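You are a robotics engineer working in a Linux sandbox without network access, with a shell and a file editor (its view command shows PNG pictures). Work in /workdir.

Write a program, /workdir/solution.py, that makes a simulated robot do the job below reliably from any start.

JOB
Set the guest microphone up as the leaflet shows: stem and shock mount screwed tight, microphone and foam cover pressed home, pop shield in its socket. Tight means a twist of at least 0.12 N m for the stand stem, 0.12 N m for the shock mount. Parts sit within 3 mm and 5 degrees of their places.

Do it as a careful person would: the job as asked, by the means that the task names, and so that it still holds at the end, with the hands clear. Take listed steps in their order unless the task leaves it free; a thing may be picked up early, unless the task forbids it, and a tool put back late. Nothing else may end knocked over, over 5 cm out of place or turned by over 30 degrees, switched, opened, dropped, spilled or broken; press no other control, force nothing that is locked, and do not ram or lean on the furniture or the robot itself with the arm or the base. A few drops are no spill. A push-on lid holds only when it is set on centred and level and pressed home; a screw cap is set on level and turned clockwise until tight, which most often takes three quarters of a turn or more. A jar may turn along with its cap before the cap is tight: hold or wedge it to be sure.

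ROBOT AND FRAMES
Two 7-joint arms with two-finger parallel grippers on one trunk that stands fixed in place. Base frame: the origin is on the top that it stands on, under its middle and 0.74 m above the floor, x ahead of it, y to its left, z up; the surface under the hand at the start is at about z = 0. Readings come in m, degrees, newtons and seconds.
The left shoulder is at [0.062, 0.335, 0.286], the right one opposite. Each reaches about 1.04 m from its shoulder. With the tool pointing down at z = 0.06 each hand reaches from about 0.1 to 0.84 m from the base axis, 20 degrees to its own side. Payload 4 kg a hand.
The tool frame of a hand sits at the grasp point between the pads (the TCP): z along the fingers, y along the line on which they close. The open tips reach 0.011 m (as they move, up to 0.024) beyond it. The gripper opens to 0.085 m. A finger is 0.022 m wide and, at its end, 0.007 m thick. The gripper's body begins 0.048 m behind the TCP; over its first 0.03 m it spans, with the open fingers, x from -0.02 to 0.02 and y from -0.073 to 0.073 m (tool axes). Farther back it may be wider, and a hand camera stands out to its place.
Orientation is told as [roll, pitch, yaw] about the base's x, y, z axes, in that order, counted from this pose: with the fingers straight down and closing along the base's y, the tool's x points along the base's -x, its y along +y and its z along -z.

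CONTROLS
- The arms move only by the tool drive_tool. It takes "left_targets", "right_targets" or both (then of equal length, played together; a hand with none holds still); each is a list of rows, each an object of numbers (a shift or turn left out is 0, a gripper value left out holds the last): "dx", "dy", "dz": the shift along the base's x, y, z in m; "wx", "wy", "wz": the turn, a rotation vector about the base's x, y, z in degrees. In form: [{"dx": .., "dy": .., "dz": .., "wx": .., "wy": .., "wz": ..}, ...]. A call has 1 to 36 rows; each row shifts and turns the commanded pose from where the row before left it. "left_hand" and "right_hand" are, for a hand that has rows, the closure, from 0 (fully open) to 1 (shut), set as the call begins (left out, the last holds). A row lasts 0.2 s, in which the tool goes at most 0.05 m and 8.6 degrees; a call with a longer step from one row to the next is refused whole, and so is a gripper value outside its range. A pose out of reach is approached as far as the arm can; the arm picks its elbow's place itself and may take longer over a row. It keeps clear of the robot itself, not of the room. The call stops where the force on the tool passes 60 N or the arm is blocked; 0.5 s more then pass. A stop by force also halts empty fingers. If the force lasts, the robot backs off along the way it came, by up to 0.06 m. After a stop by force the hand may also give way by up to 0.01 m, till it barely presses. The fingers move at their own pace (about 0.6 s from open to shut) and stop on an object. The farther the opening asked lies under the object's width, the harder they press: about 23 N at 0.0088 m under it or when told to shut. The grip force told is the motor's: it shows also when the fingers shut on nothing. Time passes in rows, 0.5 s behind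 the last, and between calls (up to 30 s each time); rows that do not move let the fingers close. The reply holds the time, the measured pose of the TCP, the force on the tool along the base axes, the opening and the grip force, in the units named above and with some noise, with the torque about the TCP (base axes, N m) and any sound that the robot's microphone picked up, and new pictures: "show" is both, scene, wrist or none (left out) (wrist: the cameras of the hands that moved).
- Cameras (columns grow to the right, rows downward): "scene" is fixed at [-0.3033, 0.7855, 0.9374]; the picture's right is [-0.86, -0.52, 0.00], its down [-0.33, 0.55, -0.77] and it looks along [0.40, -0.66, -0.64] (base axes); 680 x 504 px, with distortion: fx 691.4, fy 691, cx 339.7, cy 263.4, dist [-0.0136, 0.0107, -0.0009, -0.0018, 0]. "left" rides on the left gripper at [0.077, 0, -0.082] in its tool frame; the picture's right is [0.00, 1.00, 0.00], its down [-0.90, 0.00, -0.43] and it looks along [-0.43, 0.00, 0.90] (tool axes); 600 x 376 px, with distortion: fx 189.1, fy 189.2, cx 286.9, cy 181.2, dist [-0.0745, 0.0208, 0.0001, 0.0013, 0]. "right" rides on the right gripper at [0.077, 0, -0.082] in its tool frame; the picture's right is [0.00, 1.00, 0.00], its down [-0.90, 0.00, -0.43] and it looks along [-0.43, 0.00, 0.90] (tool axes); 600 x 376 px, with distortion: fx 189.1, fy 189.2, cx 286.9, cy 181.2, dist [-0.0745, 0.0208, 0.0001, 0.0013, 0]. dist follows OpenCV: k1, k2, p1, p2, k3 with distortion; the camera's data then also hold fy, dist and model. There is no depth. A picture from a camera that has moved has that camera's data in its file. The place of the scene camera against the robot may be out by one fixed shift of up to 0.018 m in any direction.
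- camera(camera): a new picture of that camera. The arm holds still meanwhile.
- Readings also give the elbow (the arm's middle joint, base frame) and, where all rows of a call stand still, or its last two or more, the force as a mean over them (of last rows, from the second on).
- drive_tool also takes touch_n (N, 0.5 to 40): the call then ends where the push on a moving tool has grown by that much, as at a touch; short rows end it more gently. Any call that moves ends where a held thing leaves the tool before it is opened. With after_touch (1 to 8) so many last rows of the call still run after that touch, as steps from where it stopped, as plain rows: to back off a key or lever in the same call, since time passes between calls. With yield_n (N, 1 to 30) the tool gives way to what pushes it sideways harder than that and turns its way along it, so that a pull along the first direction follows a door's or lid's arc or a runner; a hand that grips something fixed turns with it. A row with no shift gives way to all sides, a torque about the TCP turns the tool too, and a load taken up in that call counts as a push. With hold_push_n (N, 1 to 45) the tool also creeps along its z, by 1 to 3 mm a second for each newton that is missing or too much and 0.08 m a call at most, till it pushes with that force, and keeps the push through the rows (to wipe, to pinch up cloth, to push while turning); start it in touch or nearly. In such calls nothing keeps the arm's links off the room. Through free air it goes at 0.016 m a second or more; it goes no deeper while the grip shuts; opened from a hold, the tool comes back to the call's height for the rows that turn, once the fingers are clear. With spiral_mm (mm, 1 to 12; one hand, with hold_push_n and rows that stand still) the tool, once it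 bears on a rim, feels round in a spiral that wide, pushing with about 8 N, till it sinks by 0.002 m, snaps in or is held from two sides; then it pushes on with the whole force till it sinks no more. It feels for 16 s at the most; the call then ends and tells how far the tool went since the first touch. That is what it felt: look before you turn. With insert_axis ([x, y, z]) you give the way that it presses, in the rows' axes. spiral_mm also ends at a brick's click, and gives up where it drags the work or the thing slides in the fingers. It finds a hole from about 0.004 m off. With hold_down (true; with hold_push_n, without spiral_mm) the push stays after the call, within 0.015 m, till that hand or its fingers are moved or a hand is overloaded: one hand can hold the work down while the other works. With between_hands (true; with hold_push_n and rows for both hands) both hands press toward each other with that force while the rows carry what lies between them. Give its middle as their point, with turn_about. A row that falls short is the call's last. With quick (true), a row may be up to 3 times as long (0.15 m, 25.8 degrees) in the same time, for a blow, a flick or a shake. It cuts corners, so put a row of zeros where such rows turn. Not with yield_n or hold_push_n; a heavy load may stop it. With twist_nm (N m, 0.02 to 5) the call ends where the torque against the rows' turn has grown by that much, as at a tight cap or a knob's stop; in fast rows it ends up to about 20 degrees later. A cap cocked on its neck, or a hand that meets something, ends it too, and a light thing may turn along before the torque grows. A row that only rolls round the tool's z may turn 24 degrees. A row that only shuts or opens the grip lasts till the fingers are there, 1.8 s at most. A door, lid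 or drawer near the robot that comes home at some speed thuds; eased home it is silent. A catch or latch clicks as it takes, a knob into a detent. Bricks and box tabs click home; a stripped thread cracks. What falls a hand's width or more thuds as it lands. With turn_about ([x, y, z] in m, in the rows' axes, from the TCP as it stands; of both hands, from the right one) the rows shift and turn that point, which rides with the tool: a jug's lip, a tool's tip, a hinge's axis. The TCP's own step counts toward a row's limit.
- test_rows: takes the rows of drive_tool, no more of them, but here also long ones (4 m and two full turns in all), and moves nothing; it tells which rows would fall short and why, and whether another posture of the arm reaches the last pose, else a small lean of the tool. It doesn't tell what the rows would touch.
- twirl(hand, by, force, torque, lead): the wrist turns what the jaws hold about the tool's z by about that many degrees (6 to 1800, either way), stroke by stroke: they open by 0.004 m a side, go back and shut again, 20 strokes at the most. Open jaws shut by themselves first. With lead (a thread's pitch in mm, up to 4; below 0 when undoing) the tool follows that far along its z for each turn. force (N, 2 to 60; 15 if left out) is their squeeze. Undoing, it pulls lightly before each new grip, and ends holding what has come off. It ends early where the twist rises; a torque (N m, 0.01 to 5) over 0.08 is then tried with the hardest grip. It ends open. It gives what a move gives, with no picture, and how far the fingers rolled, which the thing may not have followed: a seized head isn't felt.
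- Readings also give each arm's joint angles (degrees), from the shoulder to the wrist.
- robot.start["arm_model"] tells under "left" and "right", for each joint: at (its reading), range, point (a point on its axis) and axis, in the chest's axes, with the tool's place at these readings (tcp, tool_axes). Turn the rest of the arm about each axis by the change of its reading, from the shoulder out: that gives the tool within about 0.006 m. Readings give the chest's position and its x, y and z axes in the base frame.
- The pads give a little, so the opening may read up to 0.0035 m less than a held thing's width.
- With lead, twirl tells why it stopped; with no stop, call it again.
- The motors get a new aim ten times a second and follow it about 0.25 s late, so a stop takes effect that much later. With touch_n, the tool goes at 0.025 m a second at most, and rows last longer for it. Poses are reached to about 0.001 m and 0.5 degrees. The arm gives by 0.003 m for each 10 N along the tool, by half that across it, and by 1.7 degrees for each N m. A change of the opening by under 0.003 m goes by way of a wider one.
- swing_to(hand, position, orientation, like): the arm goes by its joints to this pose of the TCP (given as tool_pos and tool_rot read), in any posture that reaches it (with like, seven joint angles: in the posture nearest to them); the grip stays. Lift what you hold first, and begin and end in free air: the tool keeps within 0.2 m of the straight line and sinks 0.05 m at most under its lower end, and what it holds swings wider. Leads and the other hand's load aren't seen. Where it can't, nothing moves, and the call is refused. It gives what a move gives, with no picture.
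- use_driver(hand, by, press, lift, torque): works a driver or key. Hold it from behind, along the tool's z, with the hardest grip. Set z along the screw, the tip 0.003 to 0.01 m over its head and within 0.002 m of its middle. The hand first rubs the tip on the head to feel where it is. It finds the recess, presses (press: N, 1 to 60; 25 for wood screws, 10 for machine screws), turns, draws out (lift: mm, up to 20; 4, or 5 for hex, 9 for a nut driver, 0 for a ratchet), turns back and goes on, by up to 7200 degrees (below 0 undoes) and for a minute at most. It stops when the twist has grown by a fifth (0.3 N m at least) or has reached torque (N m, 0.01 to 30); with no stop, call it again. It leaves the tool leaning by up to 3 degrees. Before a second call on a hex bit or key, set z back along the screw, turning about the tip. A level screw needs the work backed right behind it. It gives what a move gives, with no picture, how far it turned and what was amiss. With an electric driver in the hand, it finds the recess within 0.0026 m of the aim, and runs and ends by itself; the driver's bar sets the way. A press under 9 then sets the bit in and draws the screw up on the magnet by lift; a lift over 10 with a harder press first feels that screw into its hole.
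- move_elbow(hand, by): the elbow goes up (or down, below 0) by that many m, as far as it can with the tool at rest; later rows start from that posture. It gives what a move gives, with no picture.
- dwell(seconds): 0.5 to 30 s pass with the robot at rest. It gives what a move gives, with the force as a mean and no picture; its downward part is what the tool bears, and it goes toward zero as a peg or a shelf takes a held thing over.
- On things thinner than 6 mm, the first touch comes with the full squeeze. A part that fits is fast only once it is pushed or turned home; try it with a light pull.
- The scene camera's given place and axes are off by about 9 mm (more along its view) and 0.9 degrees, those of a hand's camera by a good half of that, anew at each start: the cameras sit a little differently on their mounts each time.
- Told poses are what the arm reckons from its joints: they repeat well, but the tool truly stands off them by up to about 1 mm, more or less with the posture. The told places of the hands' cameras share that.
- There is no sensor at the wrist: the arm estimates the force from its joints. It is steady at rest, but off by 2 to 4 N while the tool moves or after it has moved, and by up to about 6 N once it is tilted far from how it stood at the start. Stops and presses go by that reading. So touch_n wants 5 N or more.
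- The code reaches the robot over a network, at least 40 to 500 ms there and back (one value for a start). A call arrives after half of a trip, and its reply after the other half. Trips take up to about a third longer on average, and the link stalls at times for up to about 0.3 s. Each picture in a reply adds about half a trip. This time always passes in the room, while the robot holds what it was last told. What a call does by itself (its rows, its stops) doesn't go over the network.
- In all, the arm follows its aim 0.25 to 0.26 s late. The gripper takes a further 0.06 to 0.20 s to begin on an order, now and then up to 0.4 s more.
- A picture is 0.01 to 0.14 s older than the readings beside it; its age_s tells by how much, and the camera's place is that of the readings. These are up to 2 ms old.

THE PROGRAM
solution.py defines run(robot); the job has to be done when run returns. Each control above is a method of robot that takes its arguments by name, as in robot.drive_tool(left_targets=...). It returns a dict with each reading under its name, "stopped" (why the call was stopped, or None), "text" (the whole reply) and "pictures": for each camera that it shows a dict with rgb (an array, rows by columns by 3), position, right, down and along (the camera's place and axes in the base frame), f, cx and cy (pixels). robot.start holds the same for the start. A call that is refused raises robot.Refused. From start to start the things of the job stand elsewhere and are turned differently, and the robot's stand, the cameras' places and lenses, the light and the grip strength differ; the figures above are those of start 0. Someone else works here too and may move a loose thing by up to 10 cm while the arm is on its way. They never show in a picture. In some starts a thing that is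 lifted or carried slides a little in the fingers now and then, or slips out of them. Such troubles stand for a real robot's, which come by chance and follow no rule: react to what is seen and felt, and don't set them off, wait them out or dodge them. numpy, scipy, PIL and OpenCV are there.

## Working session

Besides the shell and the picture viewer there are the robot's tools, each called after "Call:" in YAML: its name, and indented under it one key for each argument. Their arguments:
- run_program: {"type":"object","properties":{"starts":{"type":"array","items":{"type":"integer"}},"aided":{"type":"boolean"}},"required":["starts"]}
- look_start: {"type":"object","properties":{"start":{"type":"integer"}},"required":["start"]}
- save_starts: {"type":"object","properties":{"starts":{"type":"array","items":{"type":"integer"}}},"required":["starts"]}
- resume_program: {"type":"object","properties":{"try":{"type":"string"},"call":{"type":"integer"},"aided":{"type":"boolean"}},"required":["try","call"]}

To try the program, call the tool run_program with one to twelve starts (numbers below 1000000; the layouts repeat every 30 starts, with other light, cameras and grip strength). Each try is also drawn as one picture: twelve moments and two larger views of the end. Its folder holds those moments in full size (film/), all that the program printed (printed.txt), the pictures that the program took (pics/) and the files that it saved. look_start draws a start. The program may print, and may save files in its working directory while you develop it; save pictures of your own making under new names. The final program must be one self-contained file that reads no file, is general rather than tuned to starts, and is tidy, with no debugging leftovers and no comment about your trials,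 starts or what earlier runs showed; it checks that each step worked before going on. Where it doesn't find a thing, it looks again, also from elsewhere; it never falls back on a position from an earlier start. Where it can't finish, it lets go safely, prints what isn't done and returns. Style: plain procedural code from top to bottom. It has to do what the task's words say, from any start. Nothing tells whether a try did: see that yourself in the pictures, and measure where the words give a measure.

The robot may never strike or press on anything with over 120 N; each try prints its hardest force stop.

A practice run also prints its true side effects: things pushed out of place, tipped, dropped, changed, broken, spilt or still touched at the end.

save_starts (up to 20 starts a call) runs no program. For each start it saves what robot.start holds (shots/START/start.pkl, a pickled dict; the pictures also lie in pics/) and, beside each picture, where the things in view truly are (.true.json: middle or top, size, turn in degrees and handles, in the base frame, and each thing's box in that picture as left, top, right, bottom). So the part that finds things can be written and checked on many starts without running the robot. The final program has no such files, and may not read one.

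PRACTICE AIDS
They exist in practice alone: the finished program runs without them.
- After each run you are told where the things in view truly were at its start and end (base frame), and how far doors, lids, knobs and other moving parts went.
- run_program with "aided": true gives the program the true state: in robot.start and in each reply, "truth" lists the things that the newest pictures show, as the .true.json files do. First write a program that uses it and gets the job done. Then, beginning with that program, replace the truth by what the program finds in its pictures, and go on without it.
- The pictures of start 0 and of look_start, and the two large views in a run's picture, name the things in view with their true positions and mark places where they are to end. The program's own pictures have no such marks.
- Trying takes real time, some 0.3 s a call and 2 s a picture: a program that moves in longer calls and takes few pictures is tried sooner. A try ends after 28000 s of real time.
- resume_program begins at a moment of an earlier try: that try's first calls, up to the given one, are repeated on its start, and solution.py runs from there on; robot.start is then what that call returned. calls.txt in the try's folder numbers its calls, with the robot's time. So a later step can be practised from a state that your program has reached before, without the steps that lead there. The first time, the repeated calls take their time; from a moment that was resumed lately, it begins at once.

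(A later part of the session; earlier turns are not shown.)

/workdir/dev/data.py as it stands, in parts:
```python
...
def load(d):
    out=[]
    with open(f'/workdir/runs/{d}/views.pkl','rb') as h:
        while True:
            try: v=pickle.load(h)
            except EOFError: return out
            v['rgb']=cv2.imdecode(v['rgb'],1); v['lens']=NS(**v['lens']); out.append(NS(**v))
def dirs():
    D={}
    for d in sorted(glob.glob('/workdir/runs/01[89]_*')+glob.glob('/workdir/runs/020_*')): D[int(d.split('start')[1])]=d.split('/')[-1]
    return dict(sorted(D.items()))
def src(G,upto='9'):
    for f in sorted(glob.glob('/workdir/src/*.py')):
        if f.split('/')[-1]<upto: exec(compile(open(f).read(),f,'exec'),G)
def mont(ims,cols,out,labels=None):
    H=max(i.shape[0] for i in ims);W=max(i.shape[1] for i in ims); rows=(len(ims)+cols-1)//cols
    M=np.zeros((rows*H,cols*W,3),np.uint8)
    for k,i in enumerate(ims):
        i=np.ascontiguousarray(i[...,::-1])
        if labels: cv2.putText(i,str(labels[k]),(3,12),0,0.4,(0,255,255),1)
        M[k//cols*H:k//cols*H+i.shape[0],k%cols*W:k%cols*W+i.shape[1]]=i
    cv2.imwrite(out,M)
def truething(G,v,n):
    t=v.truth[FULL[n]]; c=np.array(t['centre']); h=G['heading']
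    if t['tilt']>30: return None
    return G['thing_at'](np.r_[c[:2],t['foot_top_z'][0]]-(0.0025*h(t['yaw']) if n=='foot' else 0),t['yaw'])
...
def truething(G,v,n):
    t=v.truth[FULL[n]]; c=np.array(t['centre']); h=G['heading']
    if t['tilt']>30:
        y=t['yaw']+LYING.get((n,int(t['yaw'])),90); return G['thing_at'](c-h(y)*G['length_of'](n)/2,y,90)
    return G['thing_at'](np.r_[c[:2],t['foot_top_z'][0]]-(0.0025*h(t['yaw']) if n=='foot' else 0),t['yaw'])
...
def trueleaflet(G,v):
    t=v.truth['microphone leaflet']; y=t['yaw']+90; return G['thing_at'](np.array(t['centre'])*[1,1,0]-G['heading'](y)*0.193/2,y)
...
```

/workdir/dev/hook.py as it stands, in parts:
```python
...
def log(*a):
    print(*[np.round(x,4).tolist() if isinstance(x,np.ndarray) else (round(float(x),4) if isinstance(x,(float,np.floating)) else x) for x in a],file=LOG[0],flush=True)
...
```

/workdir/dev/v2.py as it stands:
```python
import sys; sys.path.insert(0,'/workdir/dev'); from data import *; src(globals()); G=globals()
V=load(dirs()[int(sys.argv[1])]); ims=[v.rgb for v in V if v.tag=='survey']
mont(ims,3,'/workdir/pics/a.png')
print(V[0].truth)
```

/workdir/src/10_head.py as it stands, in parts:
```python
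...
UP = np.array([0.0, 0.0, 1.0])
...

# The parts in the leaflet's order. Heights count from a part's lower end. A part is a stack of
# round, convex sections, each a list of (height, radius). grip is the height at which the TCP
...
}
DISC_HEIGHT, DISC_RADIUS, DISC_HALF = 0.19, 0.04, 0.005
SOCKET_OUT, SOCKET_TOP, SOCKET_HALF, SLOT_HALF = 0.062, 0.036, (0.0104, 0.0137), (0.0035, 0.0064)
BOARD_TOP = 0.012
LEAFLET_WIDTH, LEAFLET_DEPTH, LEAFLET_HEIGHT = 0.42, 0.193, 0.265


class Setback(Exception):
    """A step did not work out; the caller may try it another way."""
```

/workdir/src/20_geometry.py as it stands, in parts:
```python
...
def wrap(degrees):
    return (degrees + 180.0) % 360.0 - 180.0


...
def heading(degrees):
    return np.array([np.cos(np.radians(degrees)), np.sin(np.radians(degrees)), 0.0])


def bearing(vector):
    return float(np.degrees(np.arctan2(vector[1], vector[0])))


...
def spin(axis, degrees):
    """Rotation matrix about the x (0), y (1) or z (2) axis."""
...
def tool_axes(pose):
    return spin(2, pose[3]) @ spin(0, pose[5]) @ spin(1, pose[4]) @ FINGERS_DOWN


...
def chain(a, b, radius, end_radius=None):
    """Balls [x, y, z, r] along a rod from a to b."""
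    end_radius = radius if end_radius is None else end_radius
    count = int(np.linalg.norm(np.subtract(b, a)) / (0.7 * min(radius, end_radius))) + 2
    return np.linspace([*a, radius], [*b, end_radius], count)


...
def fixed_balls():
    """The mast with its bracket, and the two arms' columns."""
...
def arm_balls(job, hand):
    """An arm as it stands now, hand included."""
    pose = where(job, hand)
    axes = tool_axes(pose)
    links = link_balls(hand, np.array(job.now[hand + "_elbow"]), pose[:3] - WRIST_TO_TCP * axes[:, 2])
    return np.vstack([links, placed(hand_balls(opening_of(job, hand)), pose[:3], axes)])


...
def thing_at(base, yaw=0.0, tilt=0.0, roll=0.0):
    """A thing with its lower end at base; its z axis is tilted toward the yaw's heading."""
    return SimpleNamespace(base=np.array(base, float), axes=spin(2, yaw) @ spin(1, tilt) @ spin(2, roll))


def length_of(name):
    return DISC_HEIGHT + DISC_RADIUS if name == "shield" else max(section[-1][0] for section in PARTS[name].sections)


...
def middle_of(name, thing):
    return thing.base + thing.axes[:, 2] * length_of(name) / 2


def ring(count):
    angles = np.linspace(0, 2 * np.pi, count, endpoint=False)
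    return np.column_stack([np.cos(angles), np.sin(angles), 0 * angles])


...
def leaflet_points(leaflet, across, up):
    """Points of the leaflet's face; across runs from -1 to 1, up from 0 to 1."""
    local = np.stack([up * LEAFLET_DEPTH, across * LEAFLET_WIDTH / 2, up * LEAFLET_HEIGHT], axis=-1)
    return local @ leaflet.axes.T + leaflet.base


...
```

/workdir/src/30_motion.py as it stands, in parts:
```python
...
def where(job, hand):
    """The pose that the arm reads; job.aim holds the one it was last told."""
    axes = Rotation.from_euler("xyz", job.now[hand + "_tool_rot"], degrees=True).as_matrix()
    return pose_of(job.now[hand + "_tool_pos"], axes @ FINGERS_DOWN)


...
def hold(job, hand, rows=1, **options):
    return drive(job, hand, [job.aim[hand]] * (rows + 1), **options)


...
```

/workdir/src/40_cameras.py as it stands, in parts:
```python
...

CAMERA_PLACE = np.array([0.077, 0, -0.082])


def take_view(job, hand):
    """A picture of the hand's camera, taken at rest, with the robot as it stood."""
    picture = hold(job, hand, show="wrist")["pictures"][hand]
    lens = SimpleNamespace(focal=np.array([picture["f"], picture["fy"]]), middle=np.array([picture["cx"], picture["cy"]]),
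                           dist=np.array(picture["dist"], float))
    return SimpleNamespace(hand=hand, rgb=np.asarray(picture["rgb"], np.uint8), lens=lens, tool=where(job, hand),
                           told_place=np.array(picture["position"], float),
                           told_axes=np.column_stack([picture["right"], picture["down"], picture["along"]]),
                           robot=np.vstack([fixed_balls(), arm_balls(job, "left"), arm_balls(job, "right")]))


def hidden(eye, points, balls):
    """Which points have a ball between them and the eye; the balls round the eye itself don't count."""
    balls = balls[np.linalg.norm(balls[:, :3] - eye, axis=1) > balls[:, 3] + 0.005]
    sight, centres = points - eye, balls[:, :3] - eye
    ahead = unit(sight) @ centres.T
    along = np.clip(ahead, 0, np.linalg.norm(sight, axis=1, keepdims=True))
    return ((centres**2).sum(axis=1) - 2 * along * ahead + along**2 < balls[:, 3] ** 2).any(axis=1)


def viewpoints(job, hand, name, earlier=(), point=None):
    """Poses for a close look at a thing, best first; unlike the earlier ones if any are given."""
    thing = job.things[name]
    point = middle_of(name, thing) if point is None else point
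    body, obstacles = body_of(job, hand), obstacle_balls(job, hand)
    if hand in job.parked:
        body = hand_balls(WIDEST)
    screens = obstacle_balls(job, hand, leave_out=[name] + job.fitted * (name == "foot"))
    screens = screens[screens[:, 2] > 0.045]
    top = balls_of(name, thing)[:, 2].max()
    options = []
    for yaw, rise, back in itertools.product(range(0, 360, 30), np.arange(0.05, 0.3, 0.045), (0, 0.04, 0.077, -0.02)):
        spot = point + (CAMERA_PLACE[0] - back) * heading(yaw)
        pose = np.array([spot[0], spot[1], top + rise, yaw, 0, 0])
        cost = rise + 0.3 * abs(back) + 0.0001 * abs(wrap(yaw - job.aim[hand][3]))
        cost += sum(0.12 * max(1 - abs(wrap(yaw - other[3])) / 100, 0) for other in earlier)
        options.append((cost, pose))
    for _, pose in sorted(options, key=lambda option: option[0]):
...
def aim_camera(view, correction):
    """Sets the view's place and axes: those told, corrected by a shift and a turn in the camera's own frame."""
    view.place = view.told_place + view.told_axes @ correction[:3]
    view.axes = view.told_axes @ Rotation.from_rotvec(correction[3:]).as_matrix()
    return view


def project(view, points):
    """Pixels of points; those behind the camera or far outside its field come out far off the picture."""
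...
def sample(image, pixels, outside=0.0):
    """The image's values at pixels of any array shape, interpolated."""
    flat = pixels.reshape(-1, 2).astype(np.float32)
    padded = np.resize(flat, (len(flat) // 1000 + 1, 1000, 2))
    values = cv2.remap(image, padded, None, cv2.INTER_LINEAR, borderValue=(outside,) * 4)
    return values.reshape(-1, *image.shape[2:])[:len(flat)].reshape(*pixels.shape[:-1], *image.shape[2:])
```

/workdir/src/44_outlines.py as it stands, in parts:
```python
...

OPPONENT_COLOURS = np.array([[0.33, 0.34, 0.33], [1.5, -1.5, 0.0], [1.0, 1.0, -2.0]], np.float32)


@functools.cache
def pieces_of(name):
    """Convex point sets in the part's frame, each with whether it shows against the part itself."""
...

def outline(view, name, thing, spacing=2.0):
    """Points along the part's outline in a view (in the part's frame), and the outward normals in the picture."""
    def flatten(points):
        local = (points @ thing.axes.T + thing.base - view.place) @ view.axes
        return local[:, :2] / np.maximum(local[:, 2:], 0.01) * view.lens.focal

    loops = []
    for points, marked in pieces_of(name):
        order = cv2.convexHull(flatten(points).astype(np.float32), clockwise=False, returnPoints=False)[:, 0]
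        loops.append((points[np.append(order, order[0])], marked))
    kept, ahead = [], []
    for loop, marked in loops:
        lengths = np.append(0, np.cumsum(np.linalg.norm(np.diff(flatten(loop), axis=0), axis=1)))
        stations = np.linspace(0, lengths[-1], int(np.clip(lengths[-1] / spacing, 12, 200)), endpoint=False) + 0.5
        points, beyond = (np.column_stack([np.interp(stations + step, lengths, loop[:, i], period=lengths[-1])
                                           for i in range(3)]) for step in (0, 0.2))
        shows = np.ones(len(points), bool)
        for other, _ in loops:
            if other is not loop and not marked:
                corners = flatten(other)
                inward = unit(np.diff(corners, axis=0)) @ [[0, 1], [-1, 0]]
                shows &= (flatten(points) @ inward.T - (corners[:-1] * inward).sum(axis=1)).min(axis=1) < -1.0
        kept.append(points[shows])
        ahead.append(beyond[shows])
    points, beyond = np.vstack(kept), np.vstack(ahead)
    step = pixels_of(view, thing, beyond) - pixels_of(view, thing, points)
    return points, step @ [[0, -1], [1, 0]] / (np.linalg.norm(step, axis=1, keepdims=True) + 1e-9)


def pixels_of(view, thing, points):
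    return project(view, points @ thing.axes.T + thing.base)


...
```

View /workdir/pics/a.png

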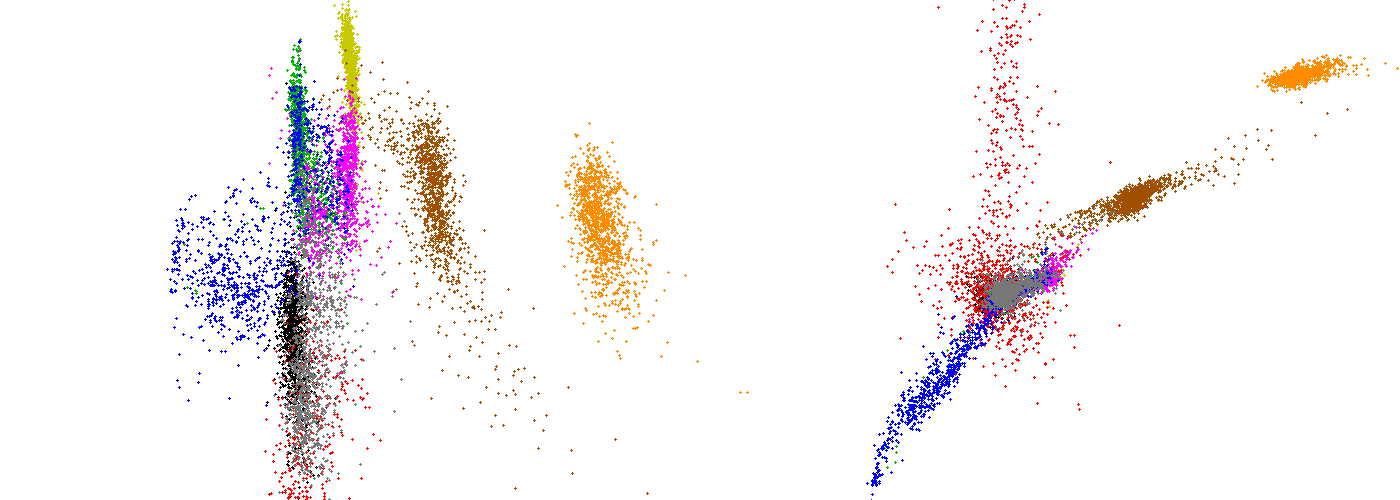

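```bash
cd /workdir && python - <<'E'
p='src/10_head.py'; s=open(p).read()
a=s.index('# The parts in the'); b=s.index('DISC_HEIGHT, DISC')
s=s[:a]+'''# The parts in the leaflet's order. Heights count from a part's lower end. A part is a stack of round,
# convex sections, each a list of (height, radius); paint tells its colour between two heights. grip is
# the height at which the TCP takes it, width what the fingers then measure, rim the height of its lower
# end where it first meets its place, and seat that height when it is fitted.
PARTS = {
    "foot": SimpleNamespace(
        sections=[[(0, 0.066), (0.002, 0.0678), (0.008, 0.0675), (0.021, 0.014)],
                  [(0.021, 0.013), (0.026, 0.013)], [(0.026, 0.005), (0.038, 0.005)]],
        paint=[(0, 0.037, "dark")]),
    "stem": SimpleNamespace(
        sections=[[(0, 0.0112), (0.03, 0.0115), (0.054, 0.0115), (0.06, 0.0111)], [(0.06, 0.005), (0.072, 0.005)]],
        paint=[(0, 0.0715, "steel")], grip=0.045, width=0.0226, rim=0.038, seat=0.026),
    "mount": SimpleNamespace(
        sections=[[(0, 0.0124), (0.016, 0.0124)], [(0.016, 0.016), (0.048, 0.016)], [(0.0317, 0.0272), (0.046, 0.0272)]],
        paint=[(0, 0.048, "dark")], grip=0.038, width=0.054, rim=0.098, seat=0.086),
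    "mic": SimpleNamespace(
        sections=[[(0, 0.0123), (0.03, 0.0123)],
                  [(0.03, 0.012), (0.0415, 0.0183), (0.075, 0.0188), (0.1114, 0.0188), (0.115, 0.0157)]],
        paint=[(0, 0.074, "blue"), (0.074, 0.115, "steel")], grip=0.095, width=0.0373, rim=0.134, seat=0.1065),
    "foam": SimpleNamespace(
        sections=[[(0, 0.0264), (0.003, 0.027), (0.04, 0.027), (0.0464, 0.0253), (0.0506, 0.021), (0.054, 0.012)]],
        paint=[(0, 0.054, "orange")], grip=0.034, width=0.054, rim=0.2215, seat=0.182),
    "shield": SimpleNamespace(
        sections=[[(0, 0.005), (0.024, 0.005)], [(0.024, 0.0083), (0.064, 0.0083)], [(0.064, 0.003), (0.15, 0.003)]],
        paint=[(0.025, 0.064, "dark"), (0.151, 0.23, "dark")], grip=0.202, width=0.01, rim=0.036, seat=0.012),
}
'''+s[b:]
s=s.replace('''

class Setback''','''
# Colours as ranges of log brightness, log red/green and log green/blue, each against the table top's.
COLOURS = {
    "table": [(-0.55, 0.6), (-0.05, 0.05), (-0.065, 0.065)],
    "wood": [(-1.8, 0.0), (0.13, 0.46), (0.11, 0.6)],
    "orange": [(-1.9, 0.1), (0.47, 0.9), (0.6, 1.4)],
    "blue": [(-1.9, 0.0), (-0.9, -0.13), (-0.9, -0.2)],
    "dark": [(-9.0, -0.85), (-0.3, 1.5), (-0.5, 0.08)],
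    "steel": [(-1.3, 0.0), (-0.13, 0.14), (-0.26, 0.12)],
    "paper": [(-0.7, 0.7), (-0.12, 0.02), (-0.27, -0.1)],
}


class Setback''')
open(p,'w').write(s)

p='src/40_cameras.py'; s=open(p).read()
a=s.index('CAMERA_PLACE ='); b=s.index('def hidden(')
s=s[:a]+'''CAMERA_PLACE = np.array([0.077, 0, -0.082])
OPPONENT_COLOURS = np.array([[0.33, 0.34, 0.33], [1.5, -1.5, 0.0], [1.0, 1.0, -2.0]], np.float32)
LOG_COLOURS = np.array([[0.33, 0.34, 0.33], [1.0, -1.0, 0.0], [0.0, 1.0, -1.0]], np.float32)


def take_view(job, hand):
    """A picture of the hand's camera, taken at rest, with the robot as it stood."""
    picture = hold(job, hand, show="wrist")["pictures"][hand]
    lens = SimpleNamespace(focal=np.array([picture["f"], picture["fy"]]), middle=np.array([picture["cx"], picture["cy"]]),
                           dist=np.array(picture["dist"], float))
    view = SimpleNamespace(hand=hand, rgb=np.asarray(picture["rgb"], np.uint8), lens=lens, tool=where(job, hand),
                           told_place=np.array(picture["position"], float),
                           told_axes=np.column_stack([picture["right"], picture["down"], picture["along"]]),
                           robot=np.vstack([fixed_balls(), arm_balls(job, "left"), arm_balls(job, "right")]))
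    return develop(job, view)


def develop(job, view):
    """Adds what the searches need: the corrected camera, the colours, and where the robot is not in the way."""
    aim_camera(view, job.corrections.get(view.hand, np.zeros(6)))
    blurred = cv2.GaussianBlur(view.rgb.astype(np.float32), (0, 0), 0.7)
    view.smooth = blurred @ OPPONENT_COLOURS.T
    height, width = blurred.shape[:2]
    coarse = np.stack(np.meshgrid(np.arange(1.5, width, 4), np.arange(1.5, height, 4)), axis=-1)
    flat = cv2.undistortPoints(((coarse - view.lens.middle) / view.lens.focal).reshape(-1, 1, 2), np.eye(3), view.lens.dist)
    rays = np.column_stack([flat[:, 0], np.ones(len(flat))]) @ view.axes.T
    blocked = hidden(view.place, view.place + 2 * rays, view.robot + [0, 0, 0, 0.003]).reshape(coarse.shape[:2])
    view.clear = cv2.resize(1 - blocked.astype(np.float32), (width, height))
    shade = np.log(blurred + 3) @ LOG_COLOURS.T
    if view.hand not in job.table_shades:
        pixels = project(view, floor_grid((0.05, 0.4), (-0.3, 0.3), 0.015)).reshape(-1, 2)
        shades = sample(shade, pixels[sample(view.clear, pixels) > 0.9])
        alike = cdist(*[shades / [0.2, 0.025, 0.025]] * 2) < 1
        job.table_shades[view.hand] = np.median(shades[alike[alike.sum(axis=1).argmax()]], axis=0)
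    view.shade = shade - job.table_shades[view.hand]
    return view


def likeness(shades, colour):
    """From 0 to 1, how well shades agree with a named colour."""
    low, high = np.array(COLOURS[colour], np.float32).T
    return np.clip(0.5 + np.minimum(shades - low, high - shades) / np.float32([0.3, 0.04, 0.05]), 0, 1).min(axis=-1)


def floor_grid(xs, ys, step):
    x, y = np.meshgrid(np.arange(*xs, step), np.arange(*ys, step))
    return np.stack([x, y, 0 * x], axis=-1)


'''+s[b:]
open(p,'w').write(s)
p='src/44_outlines.py'; s=open(p).read()
s=s.replace('''OPPONENT_COLOURS = np.array([[0.33, 0.34, 0.33], [1.5, -1.5, 0.0], [1.0, 1.0, -2.0]], np.float32)

''','')
open(p,'w').write(s)
E
cat > src/46_finding.py <<'E'
# ---------------------------------------------------------------- finding things

CELL = 0.004
FLOOR = floor_grid((-0.3, 0.9), (-0.9, 0.9), CELL)


def unscreened(job, view, leave_out=()):
    """1 where neither the robot nor a known thing shows in the view."""
    mask = view.clear.copy()
    things = dict(job.things, **({job.held.name: held_thing(job)} if job.held else {}))
    shapes = [pixels_of(view, thing, points) for name, thing in things.items() if name not in leave_out
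              for points, _ in pieces_of(name)]
    if job.leaflet:
        shapes.append(project(view, leaflet_points(job.leaflet, *np.mgrid[-1.03:1.04:0.103, -0.02:1.03:0.052])).reshape(-1, 2))
    for pixels in shapes:
        pixels = pixels[pixels[:, 0] > -999].round().astype(np.int32)
        if len(pixels) > 2:
            cv2.fillConvexPoly(mask, cv2.convexHull(pixels), 0)
            cv2.polylines(mask, [cv2.convexHull(pixels)], True, 0, 3)
    return mask


def held_thing(job):
    """The held part in the base frame."""
    pose = where(job, job.held.hand)
    return SimpleNamespace(base=pose[:3] + tool_axes(pose) @ job.held.base, axes=tool_axes(pose) @ job.held.axes)


def share_in_colour(views, masks, points, colours):
    """For each point, the share of the views seeing it in which it has one of the colours."""
    votes, seen = np.zeros(points.shape[:-1]), np.zeros(points.shape[:-1])
    for view, mask in zip(views, masks):
        pixels = project(view, points)
        shows = sample(mask, pixels)
        votes += shows * sample(np.max([likeness(view.shade, colour) for colour in colours], axis=0), pixels)
        seen += shows
    return votes / (seen + 0.1)


def patches(cells, least):
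    """The cells that belong to connected patches of at least that many."""
    _, labels, stats, _ = cv2.connectedComponentsWithStats(cells.astype(np.uint8))
    return cells & (stats[labels, cv2.CC_STAT_AREA] >= least)


def map_table(job, views):
    """Sets job.table: for each cell of the floor, how far inside the table's edge it lies."""
    bare = share_in_colour(views, [view.clear for view in views], FLOOR, ["table"]) > 0.4
    bare = cv2.morphologyEx(bare.astype(np.uint8), cv2.MORPH_OPEN, np.ones((5, 5), np.uint8)) > 0
    hull = cv2.convexHull(cv2.findNonZero(patches(bare, bare.sum() // 5).astype(np.uint8)))
    top = cv2.fillConvexPoly(np.zeros(bare.shape, np.uint8), hull, 1)
    job.table = cv2.distanceTransform(top, cv2.DIST_L2, 5) * CELL


def find_leaflet(job, views):
    """The leaning sheet, by its lower edge and the lower ends of its sides against the table."""
    across = np.concatenate([np.linspace(-0.9, 0.9, 13), np.repeat([-0.95, 0.95], 5)])
    up = np.concatenate([np.full(13, 0.03), np.tile(np.linspace(0.04, 0.36, 5), 2)])
    beside = np.where(np.arange(23) < 13, across, 1.1 * across), np.where(np.arange(23) < 13, -0.04, up)
    papers = [cv2.dilate(likeness(view.shade, "paper"), np.ones((2, 2))) * view.clear for view in views]
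    tables = [likeness(view.shade, "table") * view.clear for view in views]

    def best_of(spots, yaws):
        results = []
        for yaw in yaws:
            sheet = thing_at([0, 0, 0], yaw)
            inner, outer = (spots[:, None] + leaflet_points(sheet, *probes) for probes in ((across, up), beside))
            hits = np.sum([sample(paper, project(view, inner)) * sample(table, project(view, outer))
                           for view, paper, table in zip(views, papers, tables)], axis=0)
            scores = np.tanh(hits).mean(axis=1)
            results.append((scores.max(), yaw, spots[scores.argmax()]))
        return max(results, key=lambda result: result[0])

    papery = share_in_colour(views, [view.clear for view in views], FLOOR, ["paper"]) > 0.4
    near_paper = cv2.dilate(patches(papery, 30).astype(np.uint8), np.ones((9, 9), np.uint8)) > 0
    spots = FLOOR[::3, ::3][(near_paper & (job.table > 0.06))[::3, ::3]]
    if len(spots):
        _, yaw, spot = best_of(spots, range(-90, 91, 5))
        score, yaw, spot = best_of(spot + floor_grid((-0.03, 0.03), (-0.03, 0.03), CELL).reshape(-1, 3), yaw + np.arange(-5, 6))
        job.leaflet = thing_at(spot, yaw) if score > 0.4 else None


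def map_wall(job):
    """The wall stands along the table's edge behind the leaflet."""
    top = FLOOR[job.table > 0]
    turn = cv2.minAreaRect(top[:, :2].astype(np.float32))[2]
    behind = job.leaflet.axes[:, 0] if job.leaflet else heading(0)
    back = max((heading(turn + quarter) for quarter in (0, 90, 180, 270)), key=lambda way: way @ behind)
    middle, along = back * ((top @ back).max() + 0.1), np.cross(UP, back)
    job.wall = np.vstack([chain(middle - along + z * UP, middle + along + z * UP, 0.1) for z in np.arange(0, 0.8, 0.07)])


def map_boards(job, views):
    """The wooden boards as balls: their tops, pegs along their middles, and the ring and socket of the shield's block."""
    masks = [unscreened(job, view) for view in views]
    wood = (share_in_colour(views, masks, FLOOR + BOARD_TOP * UP, ["wood"]) > 0.4) & (job.table > 0)
    wood = cv2.morphologyEx(patches(wood, 60).astype(np.uint8), cv2.MORPH_CLOSE, np.ones((7, 7), np.uint8))
    depth = cv2.distanceTransform(wood, cv2.DIST_L2, 5) * CELL
    tops = [(FLOOR[::2, ::2][depth[::2, ::2] > inset], z) for inset, z in ((0.005, BOARD_TOP), (0.034, PEG_TOP))]
    shield = job.things.get("shield")
    if shield and shield.axes[2, 2] > 0.9 and wood.any():
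        ends = [shield.base + side * RING_OUT * shield.axes[:, 0] for side in (1, -1)]
        inside = [np.sum(np.linalg.norm(tops[0][0] - end, axis=1) < 0.04) for end in ends]
        tops += [(spot * [1, 1, 0] + 0.013 * ring(10), RING_TOP) for spot in (shield.base, ends[np.argmax(inside)])]
    job.boards = np.vstack([np.column_stack([spots + (z - 0.006) * UP, np.full(len(spots), 0.006)]) for spots, z in tops])


def key_height(name):
    return {"foot": 0.02, "mount": 0.036, "shield": DISC_HEIGHT}.get(name, length_of(name) / 2)


def stances(name):
    """Ways for a part to rest, the likelier first; each a list of things whose key point is over the origin."""
    yaws = {"foot": range(0, 360, 12), "shield": range(0, 180, 10)}.get(name, [0])
    levels = {"foot": [0], "shield": [BOARD_TOP + 0.001]}.get(name, [0, BOARD_TOP])
    yield [thing_at(level * UP, yaw) for yaw in yaws for level in levels]
    if name != "foot":
        thickness = np.vstack(PARTS[name].sections)[:, 1].max()
        step = 5 if name == "shield" else 15
        yield [thing_at(thickness * UP - key_height(name) * heading(yaw), yaw, 90) for yaw in range(0, 360, step)]


def contrast(view, mask, name, thing, shifts):
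    """For each shift of a thing: the share of its outline with its own colour inside and another outside,
    and the share that is in sight."""
    points, normals = outline(view, name, thing, most=32)
    inset = max(0.0035 * view.lens.focal[0] / np.linalg.norm(middle_of(name, thing) - view.place), 1.6)
    pixels = project(view, points @ thing.axes.T + thing.base + shifts[:, None])
    inner, outer = (sample(view.shade, pixels + side * inset * normals) for side in (-1, 1))
    right = np.zeros(pixels.shape[:2])
    painted = np.zeros(len(points), bool)
    for low, high, colour in PARTS[name].paint:
        band = (points[:, 2] >= low) & (points[:, 2] <= high)
        right[:, band] = likeness(inner[:, band], colour)
        painted |= band
    edge = np.clip(np.linalg.norm((inner - outer) * [1, 2.5, 2], axis=2) / 0.3 - 0.25, 0, 1)
    shows = sample(mask, pixels - inset * normals) * painted / max(painted.sum(), 1)
    return (shows * right * edge).sum(axis=1), shows.sum(axis=1)


def best_place(views, masks, name, options, allowed):
    """The best of the options at the cells where the part's colour shows, with its score."""
    key = options[0].base + key_height(name) * options[0].axes[:, 2]
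    coloured = np.zeros(allowed.shape)
    coloured[allowed] = share_in_colour(views, masks, FLOOR[allowed] + key[2] * UP, [band[2] for band in PARTS[name].paint])
    coloured *= share_not_bare(views, masks, allowed, key[2])
    coloured = cv2.blur(coloured, (3, 3))
    best, best_score = None, 0.0
    for _ in range(16):
        row, column = np.unravel_index(coloured.argmax(), coloured.shape)
        if coloured[row, column] < 0.3:
            break
        tile = np.s_[max(row - 5, 0):row + 6, max(column - 5, 0):column + 6]
        coloured[tile] = 0
        middle, shifts = FLOOR[row, column], FLOOR[tile] - FLOOR[row, column]
        sights = [(view, mask) for view, mask in zip(views, masks) if sample(mask, project(view, middle + shifts + key)).mean() > 0.3]
        for option in options:
            thing = SimpleNamespace(base=option.base + middle, axes=option.axes)
            hits, seen = np.zeros((2, *shifts.shape[:2]))
            for view, mask in sights:
                hit, shows = (part.reshape(hits.shape) for part in contrast(view, mask, name, thing, shifts.reshape(-1, 3)))
                hits += (hit + cv2.dilate(hit, np.ones((3, 3)))) / 2
                seen += shows
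            scores = hits / (seen + 0.3)
            if scores.max() > best_score:
                best, best_score = SimpleNamespace(base=thing.base + shifts.reshape(-1, 3)[scores.argmax()], axes=thing.axes), scores.max()
    return best, best_score


def share_not_bare(views, masks, allowed, z):
    share = np.zeros(allowed.shape)
    share[allowed] = 1 - 0.6 * share_in_colour(views, masks, FLOOR[allowed] + z * UP, ["table"])
    return share


def search(job, views, name, near=None):
    """Looks for a part in the views, all over the table or near a point; gives the best guess and its score."""
    masks = [unscreened(job, view, [name]) for view in views]
    allowed = job.table > 0.01
    if near is not None:
        allowed &= np.linalg.norm((FLOOR - near)[..., :2], axis=-1) < 0.16
    return [best_place(views, masks, name, options, allowed) for options in stances(name)]
E
python - <<'E'
p='/workdir/src/44_outlines.py'; s=open(p).read()
s=s.replace("def outline(view, name, thing, spacing=2.0):","def outline(view, name, thing, most=200):")
s=s.replace('''    kept, ahead = [], []
''','''    spacing = max(2.0, max(cv2.arcLength(flatten(loop).astype(np.float32), False) for loop, _ in loops) / most)
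    kept, ahead = [], []
''').replace("int(np.clip(lengths[-1] / spacing, 12, 200))","int(lengths[-1] / spacing) + 2")
open(p,'w').write(s)
p='/workdir/src/10_head.py'; s=open(p).read()
s=s.replace("BOARD_TOP = 0.012\n","BOARD_TOP, PEG_TOP, RING_TOP, RING_OUT = 0.012, 0.023, 0.037, 0.1\n")
open(p,'w').write(s)
E
cat >> dev/data.py <<'E'
def fresh(): return NS(held=None,things={},fitted=[],leaflet=None,corrections={},table_shades={})
def survey(G,s):
    V=load(dirs()[s]); job=fresh()
    for v in V[::-1]: v.truth={**V[-1].truth,**v.truth}
    return job,[G['develop'](job,v) for v in V if v.tag=='survey'],V
E
cat > dev/d1.py <<'E'
import sys; sys.path.insert(0,'/workdir/dev'); from data import *; src(globals()); G=globals(); import time
ims=[]
for s in dirs():
    t=time.time(); job,S,V=survey(G,s); t1=time.time(); map_table(job,S); t2=time.time(); find_leaflet(job,S); t3=time.time(); map_wall(job); L=trueleaflet(G,S[0])
    print(s,((job.leaflet.base-L.base)@L.axes*1000).round()[:2],round(bearing(job.leaflet.axes[:,0])-bearing(L.axes[:,0])),'wall',round(np.linalg.norm(job.wall[:,:2].mean(0))-.1,3),round(bearing(job.wall.mean(0))),f'{t1-t:.1f} {t2-t1:.1f} {t3-t2:.1f}',end=' | ')
    job.things={n:truething(G,S[0],n) for n in PARTS}; map_boards(job,S)
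    im=np.zeros(FLOOR.shape,np.uint8); im[job.table>0]=90; im[share_in_colour(S,[v.clear for v in S],FLOOR,['table'])>.4]+=70
    px=lambda p:tuple(int(x) for x in (p[:2]-FLOOR[0,0,:2])/CELL)
    for b in job.boards: cv2.circle(im,px(b),1,(120+int(b[2]*4000),60,0),-1)
    for b in job.wall: cv2.circle(im,px(b),25,(0,0,255),1)
    for b in('peg board','parts block'):
        t=S[0].truth[b]; cv2.polylines(im,[np.array([px(np.array(t['centre'])+spin(2,t['yaw'])@[x*t['size'][0]/2,y*t['size'][1]/2,0]) for x,y in((1,1),(1,-1),(-1,-1),(-1,1))])],True,(0,255,0),1)
    cv2.polylines(im,[np.array([px(p) for p in leaflet_points(job.leaflet,np.array([-1,1,1,-1]),np.array([0,0,1,1]))])],True,(255,255,255),1)
    ims.append(cv2.resize(im[::-1],None,fx=.65,fy=.65,interpolation=cv2.INTER_AREA))
mont(ims,9,'/workdir/pics/a.png',list(dirs()))
E
time python dev/d1.py
```

```text
0 [ 3. -5.] 1 wall 0.752 0 0.6 0.2 1.1 | 1 [4. 3.] -2 wall 0.693 -1 0.6 0.2 1.1 | 2 [-1.  2.] 0 wall 0.756 -2 0.6 0.2 1.3 | 3 [ 7. -6.] -1 wall 0.704 0 0.5 0.2 1.1 | 4 [2. 2.] -1 wall 0.692 0 0.6 0.2 1.0 | 5 [2. 6.] 1 wall 0.74 0 0.5 0.2 1.2 | 6 [1. 3.] 0 wall 0.752 0 0.4 0.1 0.7 | 7 [ 4. -3.] 0 wall 0.702 0 0.5 0.2 1.2 | 8 [ 9. -1.] 1 wall 0.764 0 0.6 0.2 1.1 | 9 [10.  6.] 0 wall 0.712 0 0.6 0.2 1.1 | 10 [-1. -4.] 1 wall 0.74 0 0.6 0.2 1.0 | 11 [1. 4.] 1 wall 0.744 0 0.6 0.2 1.3 | 12 [ 2. -8.] 0 wall 0.702 0 0.6 0.2 1.0 | 13 [ 4. -9.] 0 wall 0.756 0 0.6 0.2 1.1 | 14 [10.  7.] 0 wall 0.76 0 0.5 0.2 1.1 | 15 [-5.  6.] 2 wall 0.543 -45 0.4 0.1 0.7 | 16 [ 7. -0.] -1 wall 0.712 0 0.5 0.2 1.1 | 17 [ 2. -0.] 1 wall 0.752 0 0.6 0.2 1.3 | 18 [2. 8.] -1 wall 0.696 0 0.6 0.2 1.2 | 19 [-2. -4.] 0 wall 0.736 0 0.6 0.2 1.1 | 20 [-3. -1.] 1 wall 0.744 0 0.6 0.2 1.1 | Traceback (most recent call last):
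  File "/workdir/dev/d1.py", line 5, in <module>
    print(s,((job.leaflet.base-L.base)@L.axes*1000).round()[:2],round(bearing(job.leaflet.axes[:,0])-bearing(L.axes[:,0])),'wall',round(np.linalg.norm(job.wall[:,:2].mean(0))-.1,3),round(bearing(job.wall.mean(0))),f'{t1-t:.1f} {t2-t1:.1f} {t3-t2:.1f}',end=' | ')
              ^^^^^^^^^^^^^^^^
AttributeError: 'NoneType' object has no attribute 'base'

real	0m50.489s
user	0m55.629s
sys	0m3.459s
```

```bash
cd /workdir && python dev/v2.py 21 >/dev/null; python - <<'E'
import cv2
im=cv2.imread('/workdir/pics/a.png'); cv2.imwrite('/workdir/pics/a.png',cv2.resize(im,None,fx=.7,fy=.7,interpolation=cv2.INTER_AREA))
import sys; sys.path.insert(0,'/workdir/dev'); from data import *; src(globals()); G=globals()
for s in (21,0,5,22,23):
  job,S,V=survey(G,s); L=trueleaflet(G,S[0]); print(s,job.table_shades)
  for v in S[:4:3]:
    P=leaflet_points(L,np.linspace(-.9,.9,13),np.full(13,.03)); print(np.median(sample(v.shade,project(v,P)),0),np.median(sample(v.shade,project(v,P-0.02*L.axes[:,0]-.01*UP)),0))
E
```

```text
21 {'left': array([5.051603  , 0.09892409, 0.19729693], dtype=float32), 'right': array([5.2367797 , 0.09293126, 0.17700848], dtype=float32)}
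[-0.01813714 -0.02175893 -0.08699185] [-0.07351433  0.00044371  0.00781389]
[-0.03373245 -0.02250238 -0.08930346] [-0.10272937  0.00158856  0.00152942]
0 {'left': array([5.1043363 , 0.19354811, 0.2775199 ], dtype=float32), 'right': array([5.045186  , 0.12298743, 0.222651  ], dtype=float32)}
[ 0.01316779 -0.03383522 -0.11588813] [0.00176382 0.0009638  0.00384548]
[-0.00436004 -0.03635288 -0.11905461] [-0.06321716  0.00210871  0.01215651]
5 {'left': array([4.7687626 , 0.10076527, 0.23406026], dtype=float32), 'right': array([4.9467993 , 0.10942795, 0.2554944 ], dtype=float32)}
[ 0.02685183 -0.02471978 -0.10838049] [-0.01030868 -0.00024278  0.00316934]
[-0.03672982 -0.02552358 -0.10422911] [-0.17136309  0.00314901  0.014269  ]
22 {'left': array([4.824888  , 0.08045977, 0.2477846 ], dtype=float32), 'right': array([5.049822  , 0.0907933 , 0.21665168], dtype=float32)}
[ 0.05603745 -0.02857158 -0.12128881] [-0.08581097  0.00046942  0.00619475]
[ 0.02766733 -0.02867973 -0.1070265 ] [-0.04002845  0.00162754  0.00548676]
23 {'left': array([4.994639  , 0.05547561, 0.18866755], dtype=float32), 'right': array([5.042513  , 0.00958087, 0.15354943], dtype=float32)}
[-0.14493912 -0.01390043 -0.05975725] [-0.06595631  0.00751494  0.01189486]
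[-0.02690798 -0.03329552 -0.10369778] [-0.13251525  0.00773238  0.01880755]
```

View /workdir/pics/a.png

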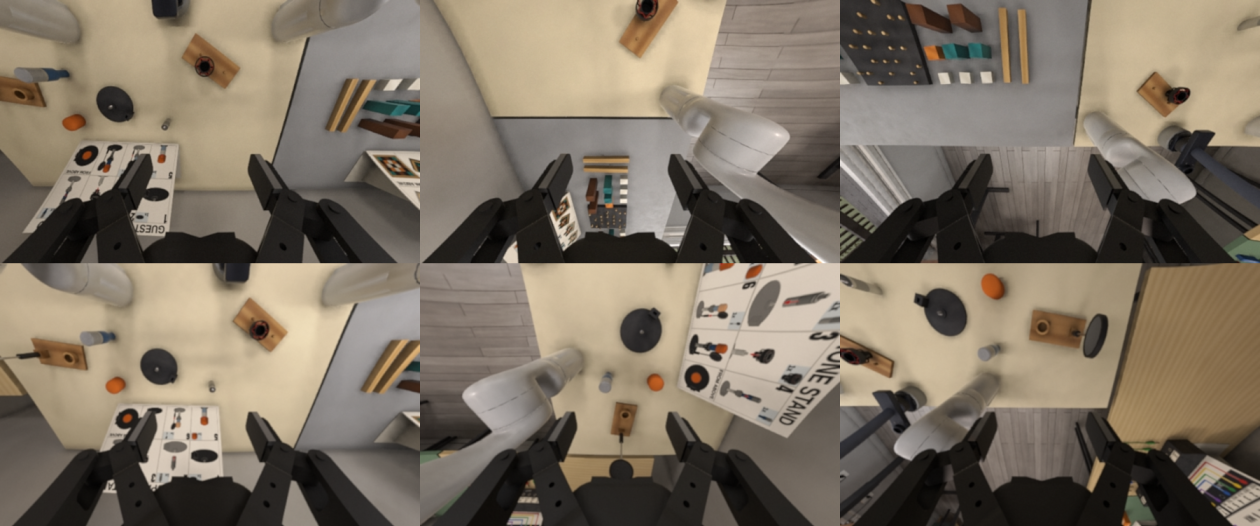

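```bash
cd /workdir && sed -i 's/"paper": .*/"paper": [(-0.55, 0.7), (-0.1, 0.03), (-0.2, -0.042)],/; s/"table": \[.*/"table": [(-0.55, 0.6), (-0.05, 0.05), (-0.05, 0.065)],/' src/10_head.py && sed -i "s/,f'{t1-t:.1f} {t2-t1:.1f} {t3-t2:.1f}'//" dev/d1.py && time python dev/d1.py
```

```text
0 [-5. -5.] 0 wall 0.748 0 | 1 [-3.  8.] -2 wall 0.693 -1 | 2 [-8.  6.] -1 wall 0.754 -1 | 3 [-0. -1.] -1 wall 0.704 0 | 4 [-6.  3.] -1 wall 0.692 0 | 5 [-4. -7.] 3 wall 0.74 0 | 6 [-8.  1.] 0 wall 0.752 0 | 7 [-4.  1.] 0 wall 0.704 0 | 8 [ 5. -6.] 1 wall 0.76 0 | 9 [ 1. -5.] 0 wall 0.71 0 | 10 [-10.  -7.] 1 wall 0.74 0 | 11 [-0. -0.] 3 wall 0.744 0 | 12 [-6. -7.] 0 wall 0.7 0 | 13 [-0. -1.] -2 wall 0.752 0 | 14 [2. 6.] 1 wall 0.756 0 | 15 [-10.   0.] 3 wall 0.543 -45 | 16 [-2. -2.] 0 wall 0.712 0 | 17 [-5. -2.] 1 wall 0.752 0 | 18 [-6.  7.] 0 wall 0.696 0 | 19 [-6. -4.] 0 wall 0.736 0 | 20 [-7. -2.] 1 wall 0.744 0 | 21 [-3.  5.] -1 wall 0.755 -1 | 22 [-5. -6.] 2 wall 0.744 0 | 23 [-0.  4.] 1 wall 0.752 0 | 24 [-6. -5.] 0 wall 0.748 0 | 26 [5. 7.] -1 wall 0.756 0 | 
real	1m0.440s
user	1m7.952s
sys	0m3.635s
```

View /workdir/pics/a.png

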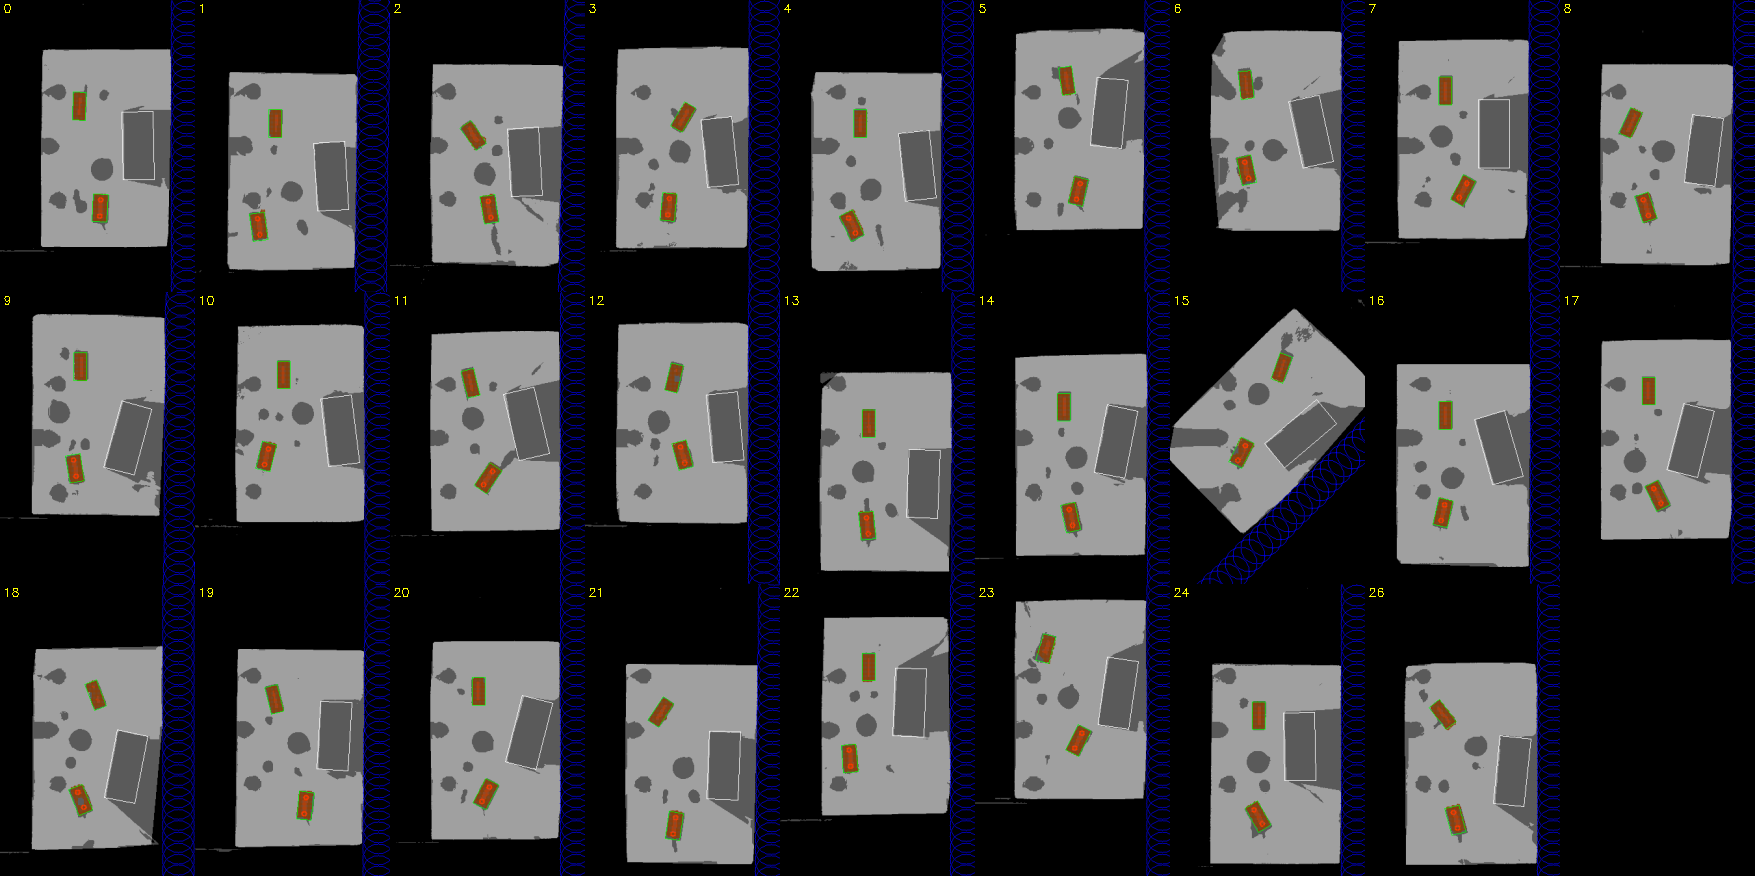

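```bash
cd /workdir
cat > dev/d2.py <<'E'
import os; os.environ['OMP_NUM_THREADS']='1'; os.environ['OPENBLAS_NUM_THREADS']='1'
import sys; sys.path.insert(0,'/workdir/dev'); from data import *; src(globals()); G=globals(); import time
from multiprocessing import Pool
cv2.setNumThreads(1)
def one(s):
    job,S,V=survey(G,s); map_table(job,S); find_leaflet(job,S); line=f'{s:2d}'; t=time.time()
    for n in ('foot','foam','shield','mount','mic','stem'):
        R=search(job,S,n); T=truething(G,S[0],n); b,sc=max(R,key=lambda r:r[1]); line+=f' |{n[:3]} '+'/'.join(f'{r[1]*100:.0f}' for r in R)
        if b is None: line+=' NONE'; continue
        job.things[n]=b; e=np.linalg.norm(middle_of(n,b)-middle_of(n,T))*1000
        ang=np.degrees(np.arccos(np.clip(b.axes[:,2]@T.axes[:,2],-1,1)))
        if n in('foot','shield'): ang+=abs(wrap((bearing(b.axes[:,0])-bearing(T.axes[:,0]))*(1+(n=='shield'))))/(1+(n=='shield'))
        line+=f' e{e:.0f}'+(f' a{ang:.0f}' if ang>1 else '')+('!!' if e>13 or ang>20 else '')
    return line+f' t{time.time()-t:.0f}'
if __name__=='__main__':
    with Pool(2) as p:
        for l in p.imap(one,[int(a) for a in sys.argv[1:]] or list(dirs())): print(l,flush=True)
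E
time python dev/d2.py
```

```text
 0 |foo 83 e5 a3 |foa 47/48 e3 a90!! |shi 71/31 e3 a7 |mou 51/56 e3 a90!! |mic 44/30 e5 |ste 79/59 e1 t33
 1 |foo 44 e2 a7 |foa 36/38 e12 a90!! |shi 56/31 e8 a8 |mou 44/50 e454 a90!! |mic 11/19 e623 a90!! |ste 23/66 e1029 a90!! t33
 2 |foo 56 e9 |foa 42/43 e7 a90!! |shi 58/29 e395!! |mou 42/51 e3 a90!! |mic 30/22 e1 |ste 28/50 e771 a90!! t42
 3 |foo 52 e1 |foa 41/40 e3 |shi 55/26 e498 a65!! |mou 53/56 e9 a90!! |mic 7/21 e804 a90!! |ste 30/43 e224 a90!! t39
 4 |foo 59 e4 a5 |foa 38/38 e2 a90!! |shi 52/37 e4 a5 |mou 53/59 e276 a90!! |mic 36/26 e3 |ste 32/39 e417 a90!! t35
 5 |foo 59 e7 a6 |foa 50/47 e7 |shi 55/31 e4 a7 |mou 46/55 e10 a90!! |mic 48/25 e3 |ste 24/65 e13 a174!! t33
 6 |foo 71 e8 a4 |foa 41/37 e8 |shi 39/33 e267 a47!! |mou 67/66 e2 |mic 36/42 e8 a4 |ste 27/63 e531 a90!! t31
 7 |foo 71 e4 a4 |foa 44/44 e5 a90!! |shi 58/29 e4 a2 |mou 60/55 e3 |mic 28/16 e4 |ste 28/41 e510 a90!! t32
 8 |foo 63 e5 a2 |foa 42/42 e0 |shi 63/33 e5 a2 |mou 56/59 e7 a90!! |mic 32/19 e4 |ste 27/36 e97 a90!! t36
 9 |foo 55 e3 a7 |foa 42/38 e9 |shi 50/37 e919 a69!! |mou 52/55 e14 a90!! |mic 3/19 e850 a90!! |ste 29/70 e378 a90!! t32
10 |foo 68 e4 a3 |foa 46/46 e7 a90!! |shi 51/28 e4 a4 |mou 49/55 e7 a90!! |mic 40/22 e3 |ste 30/55 e32 a90!! t28
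11 |foo 71 e3 a5 |foa 38/40 e6 a90!! |shi 67/31 e3 a6 |mou 64/58 e4 |mic 34/69 e8 a8 |ste 28/48 e292 a90!! t32
12 |foo 66 e4 |foa 49/39 e6 |shi 61/21 e8 a5 |mou 40/51 e9 a90!! |mic 31/16 e12 |ste 25/46 e265 a90!! t34
13 |foo 76 e2 a5 |foa 52/53 e2 a90!! |shi 56/29 e253 a14!! |mou 57/58 e9 a90!! |mic 48/26 e4 |ste 38/48 e929 a90!! t33
14 |foo 55 e2 a3 |foa 38/39 e9 a90!! |shi 69/25 e4 a2 |mou 49/53 e7 a90!! |mic 6/21 e622 a90!! |ste 26/35 e1050 a90!! t30
15 |foo 50 e5 a6 |foa 38/36 e8 |shi 49/28 e438 a17!! |mou 51/51 e21 a90!! |mic 12/23 e906 a90!! |ste 29/22 e964!! t23
16 |foo 69 e2 a4 |foa 53/57 e4 a90!! |shi 60/30 e294 a23!! |mou 63/60 e5 |mic 40/28 e3 |ste 42/51 e1064 a90!! t31
17 |foo 73 e1 a4 |foa 44/49 e6 a90!! |shi 74/43 e3 a4 |mou 47/51 e6 a90!! |mic 7/20 e53 a90!! |ste 29/46 e413 a90!! t39
18 |foo 56 e9 |foa 41/36 e0 |shi 61/32 e7 a2 |mou 48/52 e295 a90!! |mic 28/26 e29!! |ste 32/51 e656 a90!! t36
19 |foo 59 e3 a4 |foa 43/41 e1 |shi 63/44 e10 a4 |mou 57/50 e823!! |mic 46/22 e4 |ste 27/46 e1020 a90!! t36
20 |foo 61 e3 a5 |foa 41/43 e4 a90!! |shi 61/30 e2 a2 |mou 51/55 e10 a90!! |mic 43/24 e1 |ste 29/43 e637 a90!! t40
21 |foo 63 e3 a3 |foa 39/46 e8 a90!! |shi 55/28 e3 |mou 45/58 e906 a90!! |mic 36/24 e4 |ste 30/48 e774 a90!! t38
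22 |foo 58 e1 |foa 42/43 e4 a90!! |shi 42/29 e8 a5 |mou 48/52 e4 a90!! |mic 40/18 e5 |ste 35/59 e29 a90!! t38
23 |foo 48 e8 a4 |foa 37/39 e3 a90!! |shi 57/37 e7 a4 |mou 60/58 e19!! |mic 7/17 e1032 a90!! |ste 28/52 e557 a90!! t34
24 |foo 82 e5 a3 |foa 56/54 e3 |shi 69/26 e5 |mou 51/55 e6 a90!! |mic 55/23 e1 |ste 30/52 e924 a90!! t36
26 |foo 54 e10 a4 |foa 40/40 e8 a90!! |shi 56/31 e333 a15!! |mou 50/56 e7 a8 |mic 38/16 e8 |ste 42/35 e577 a90!! t38
real	7m55.545s
user	15m25.483s
sys	0m4.206s
```

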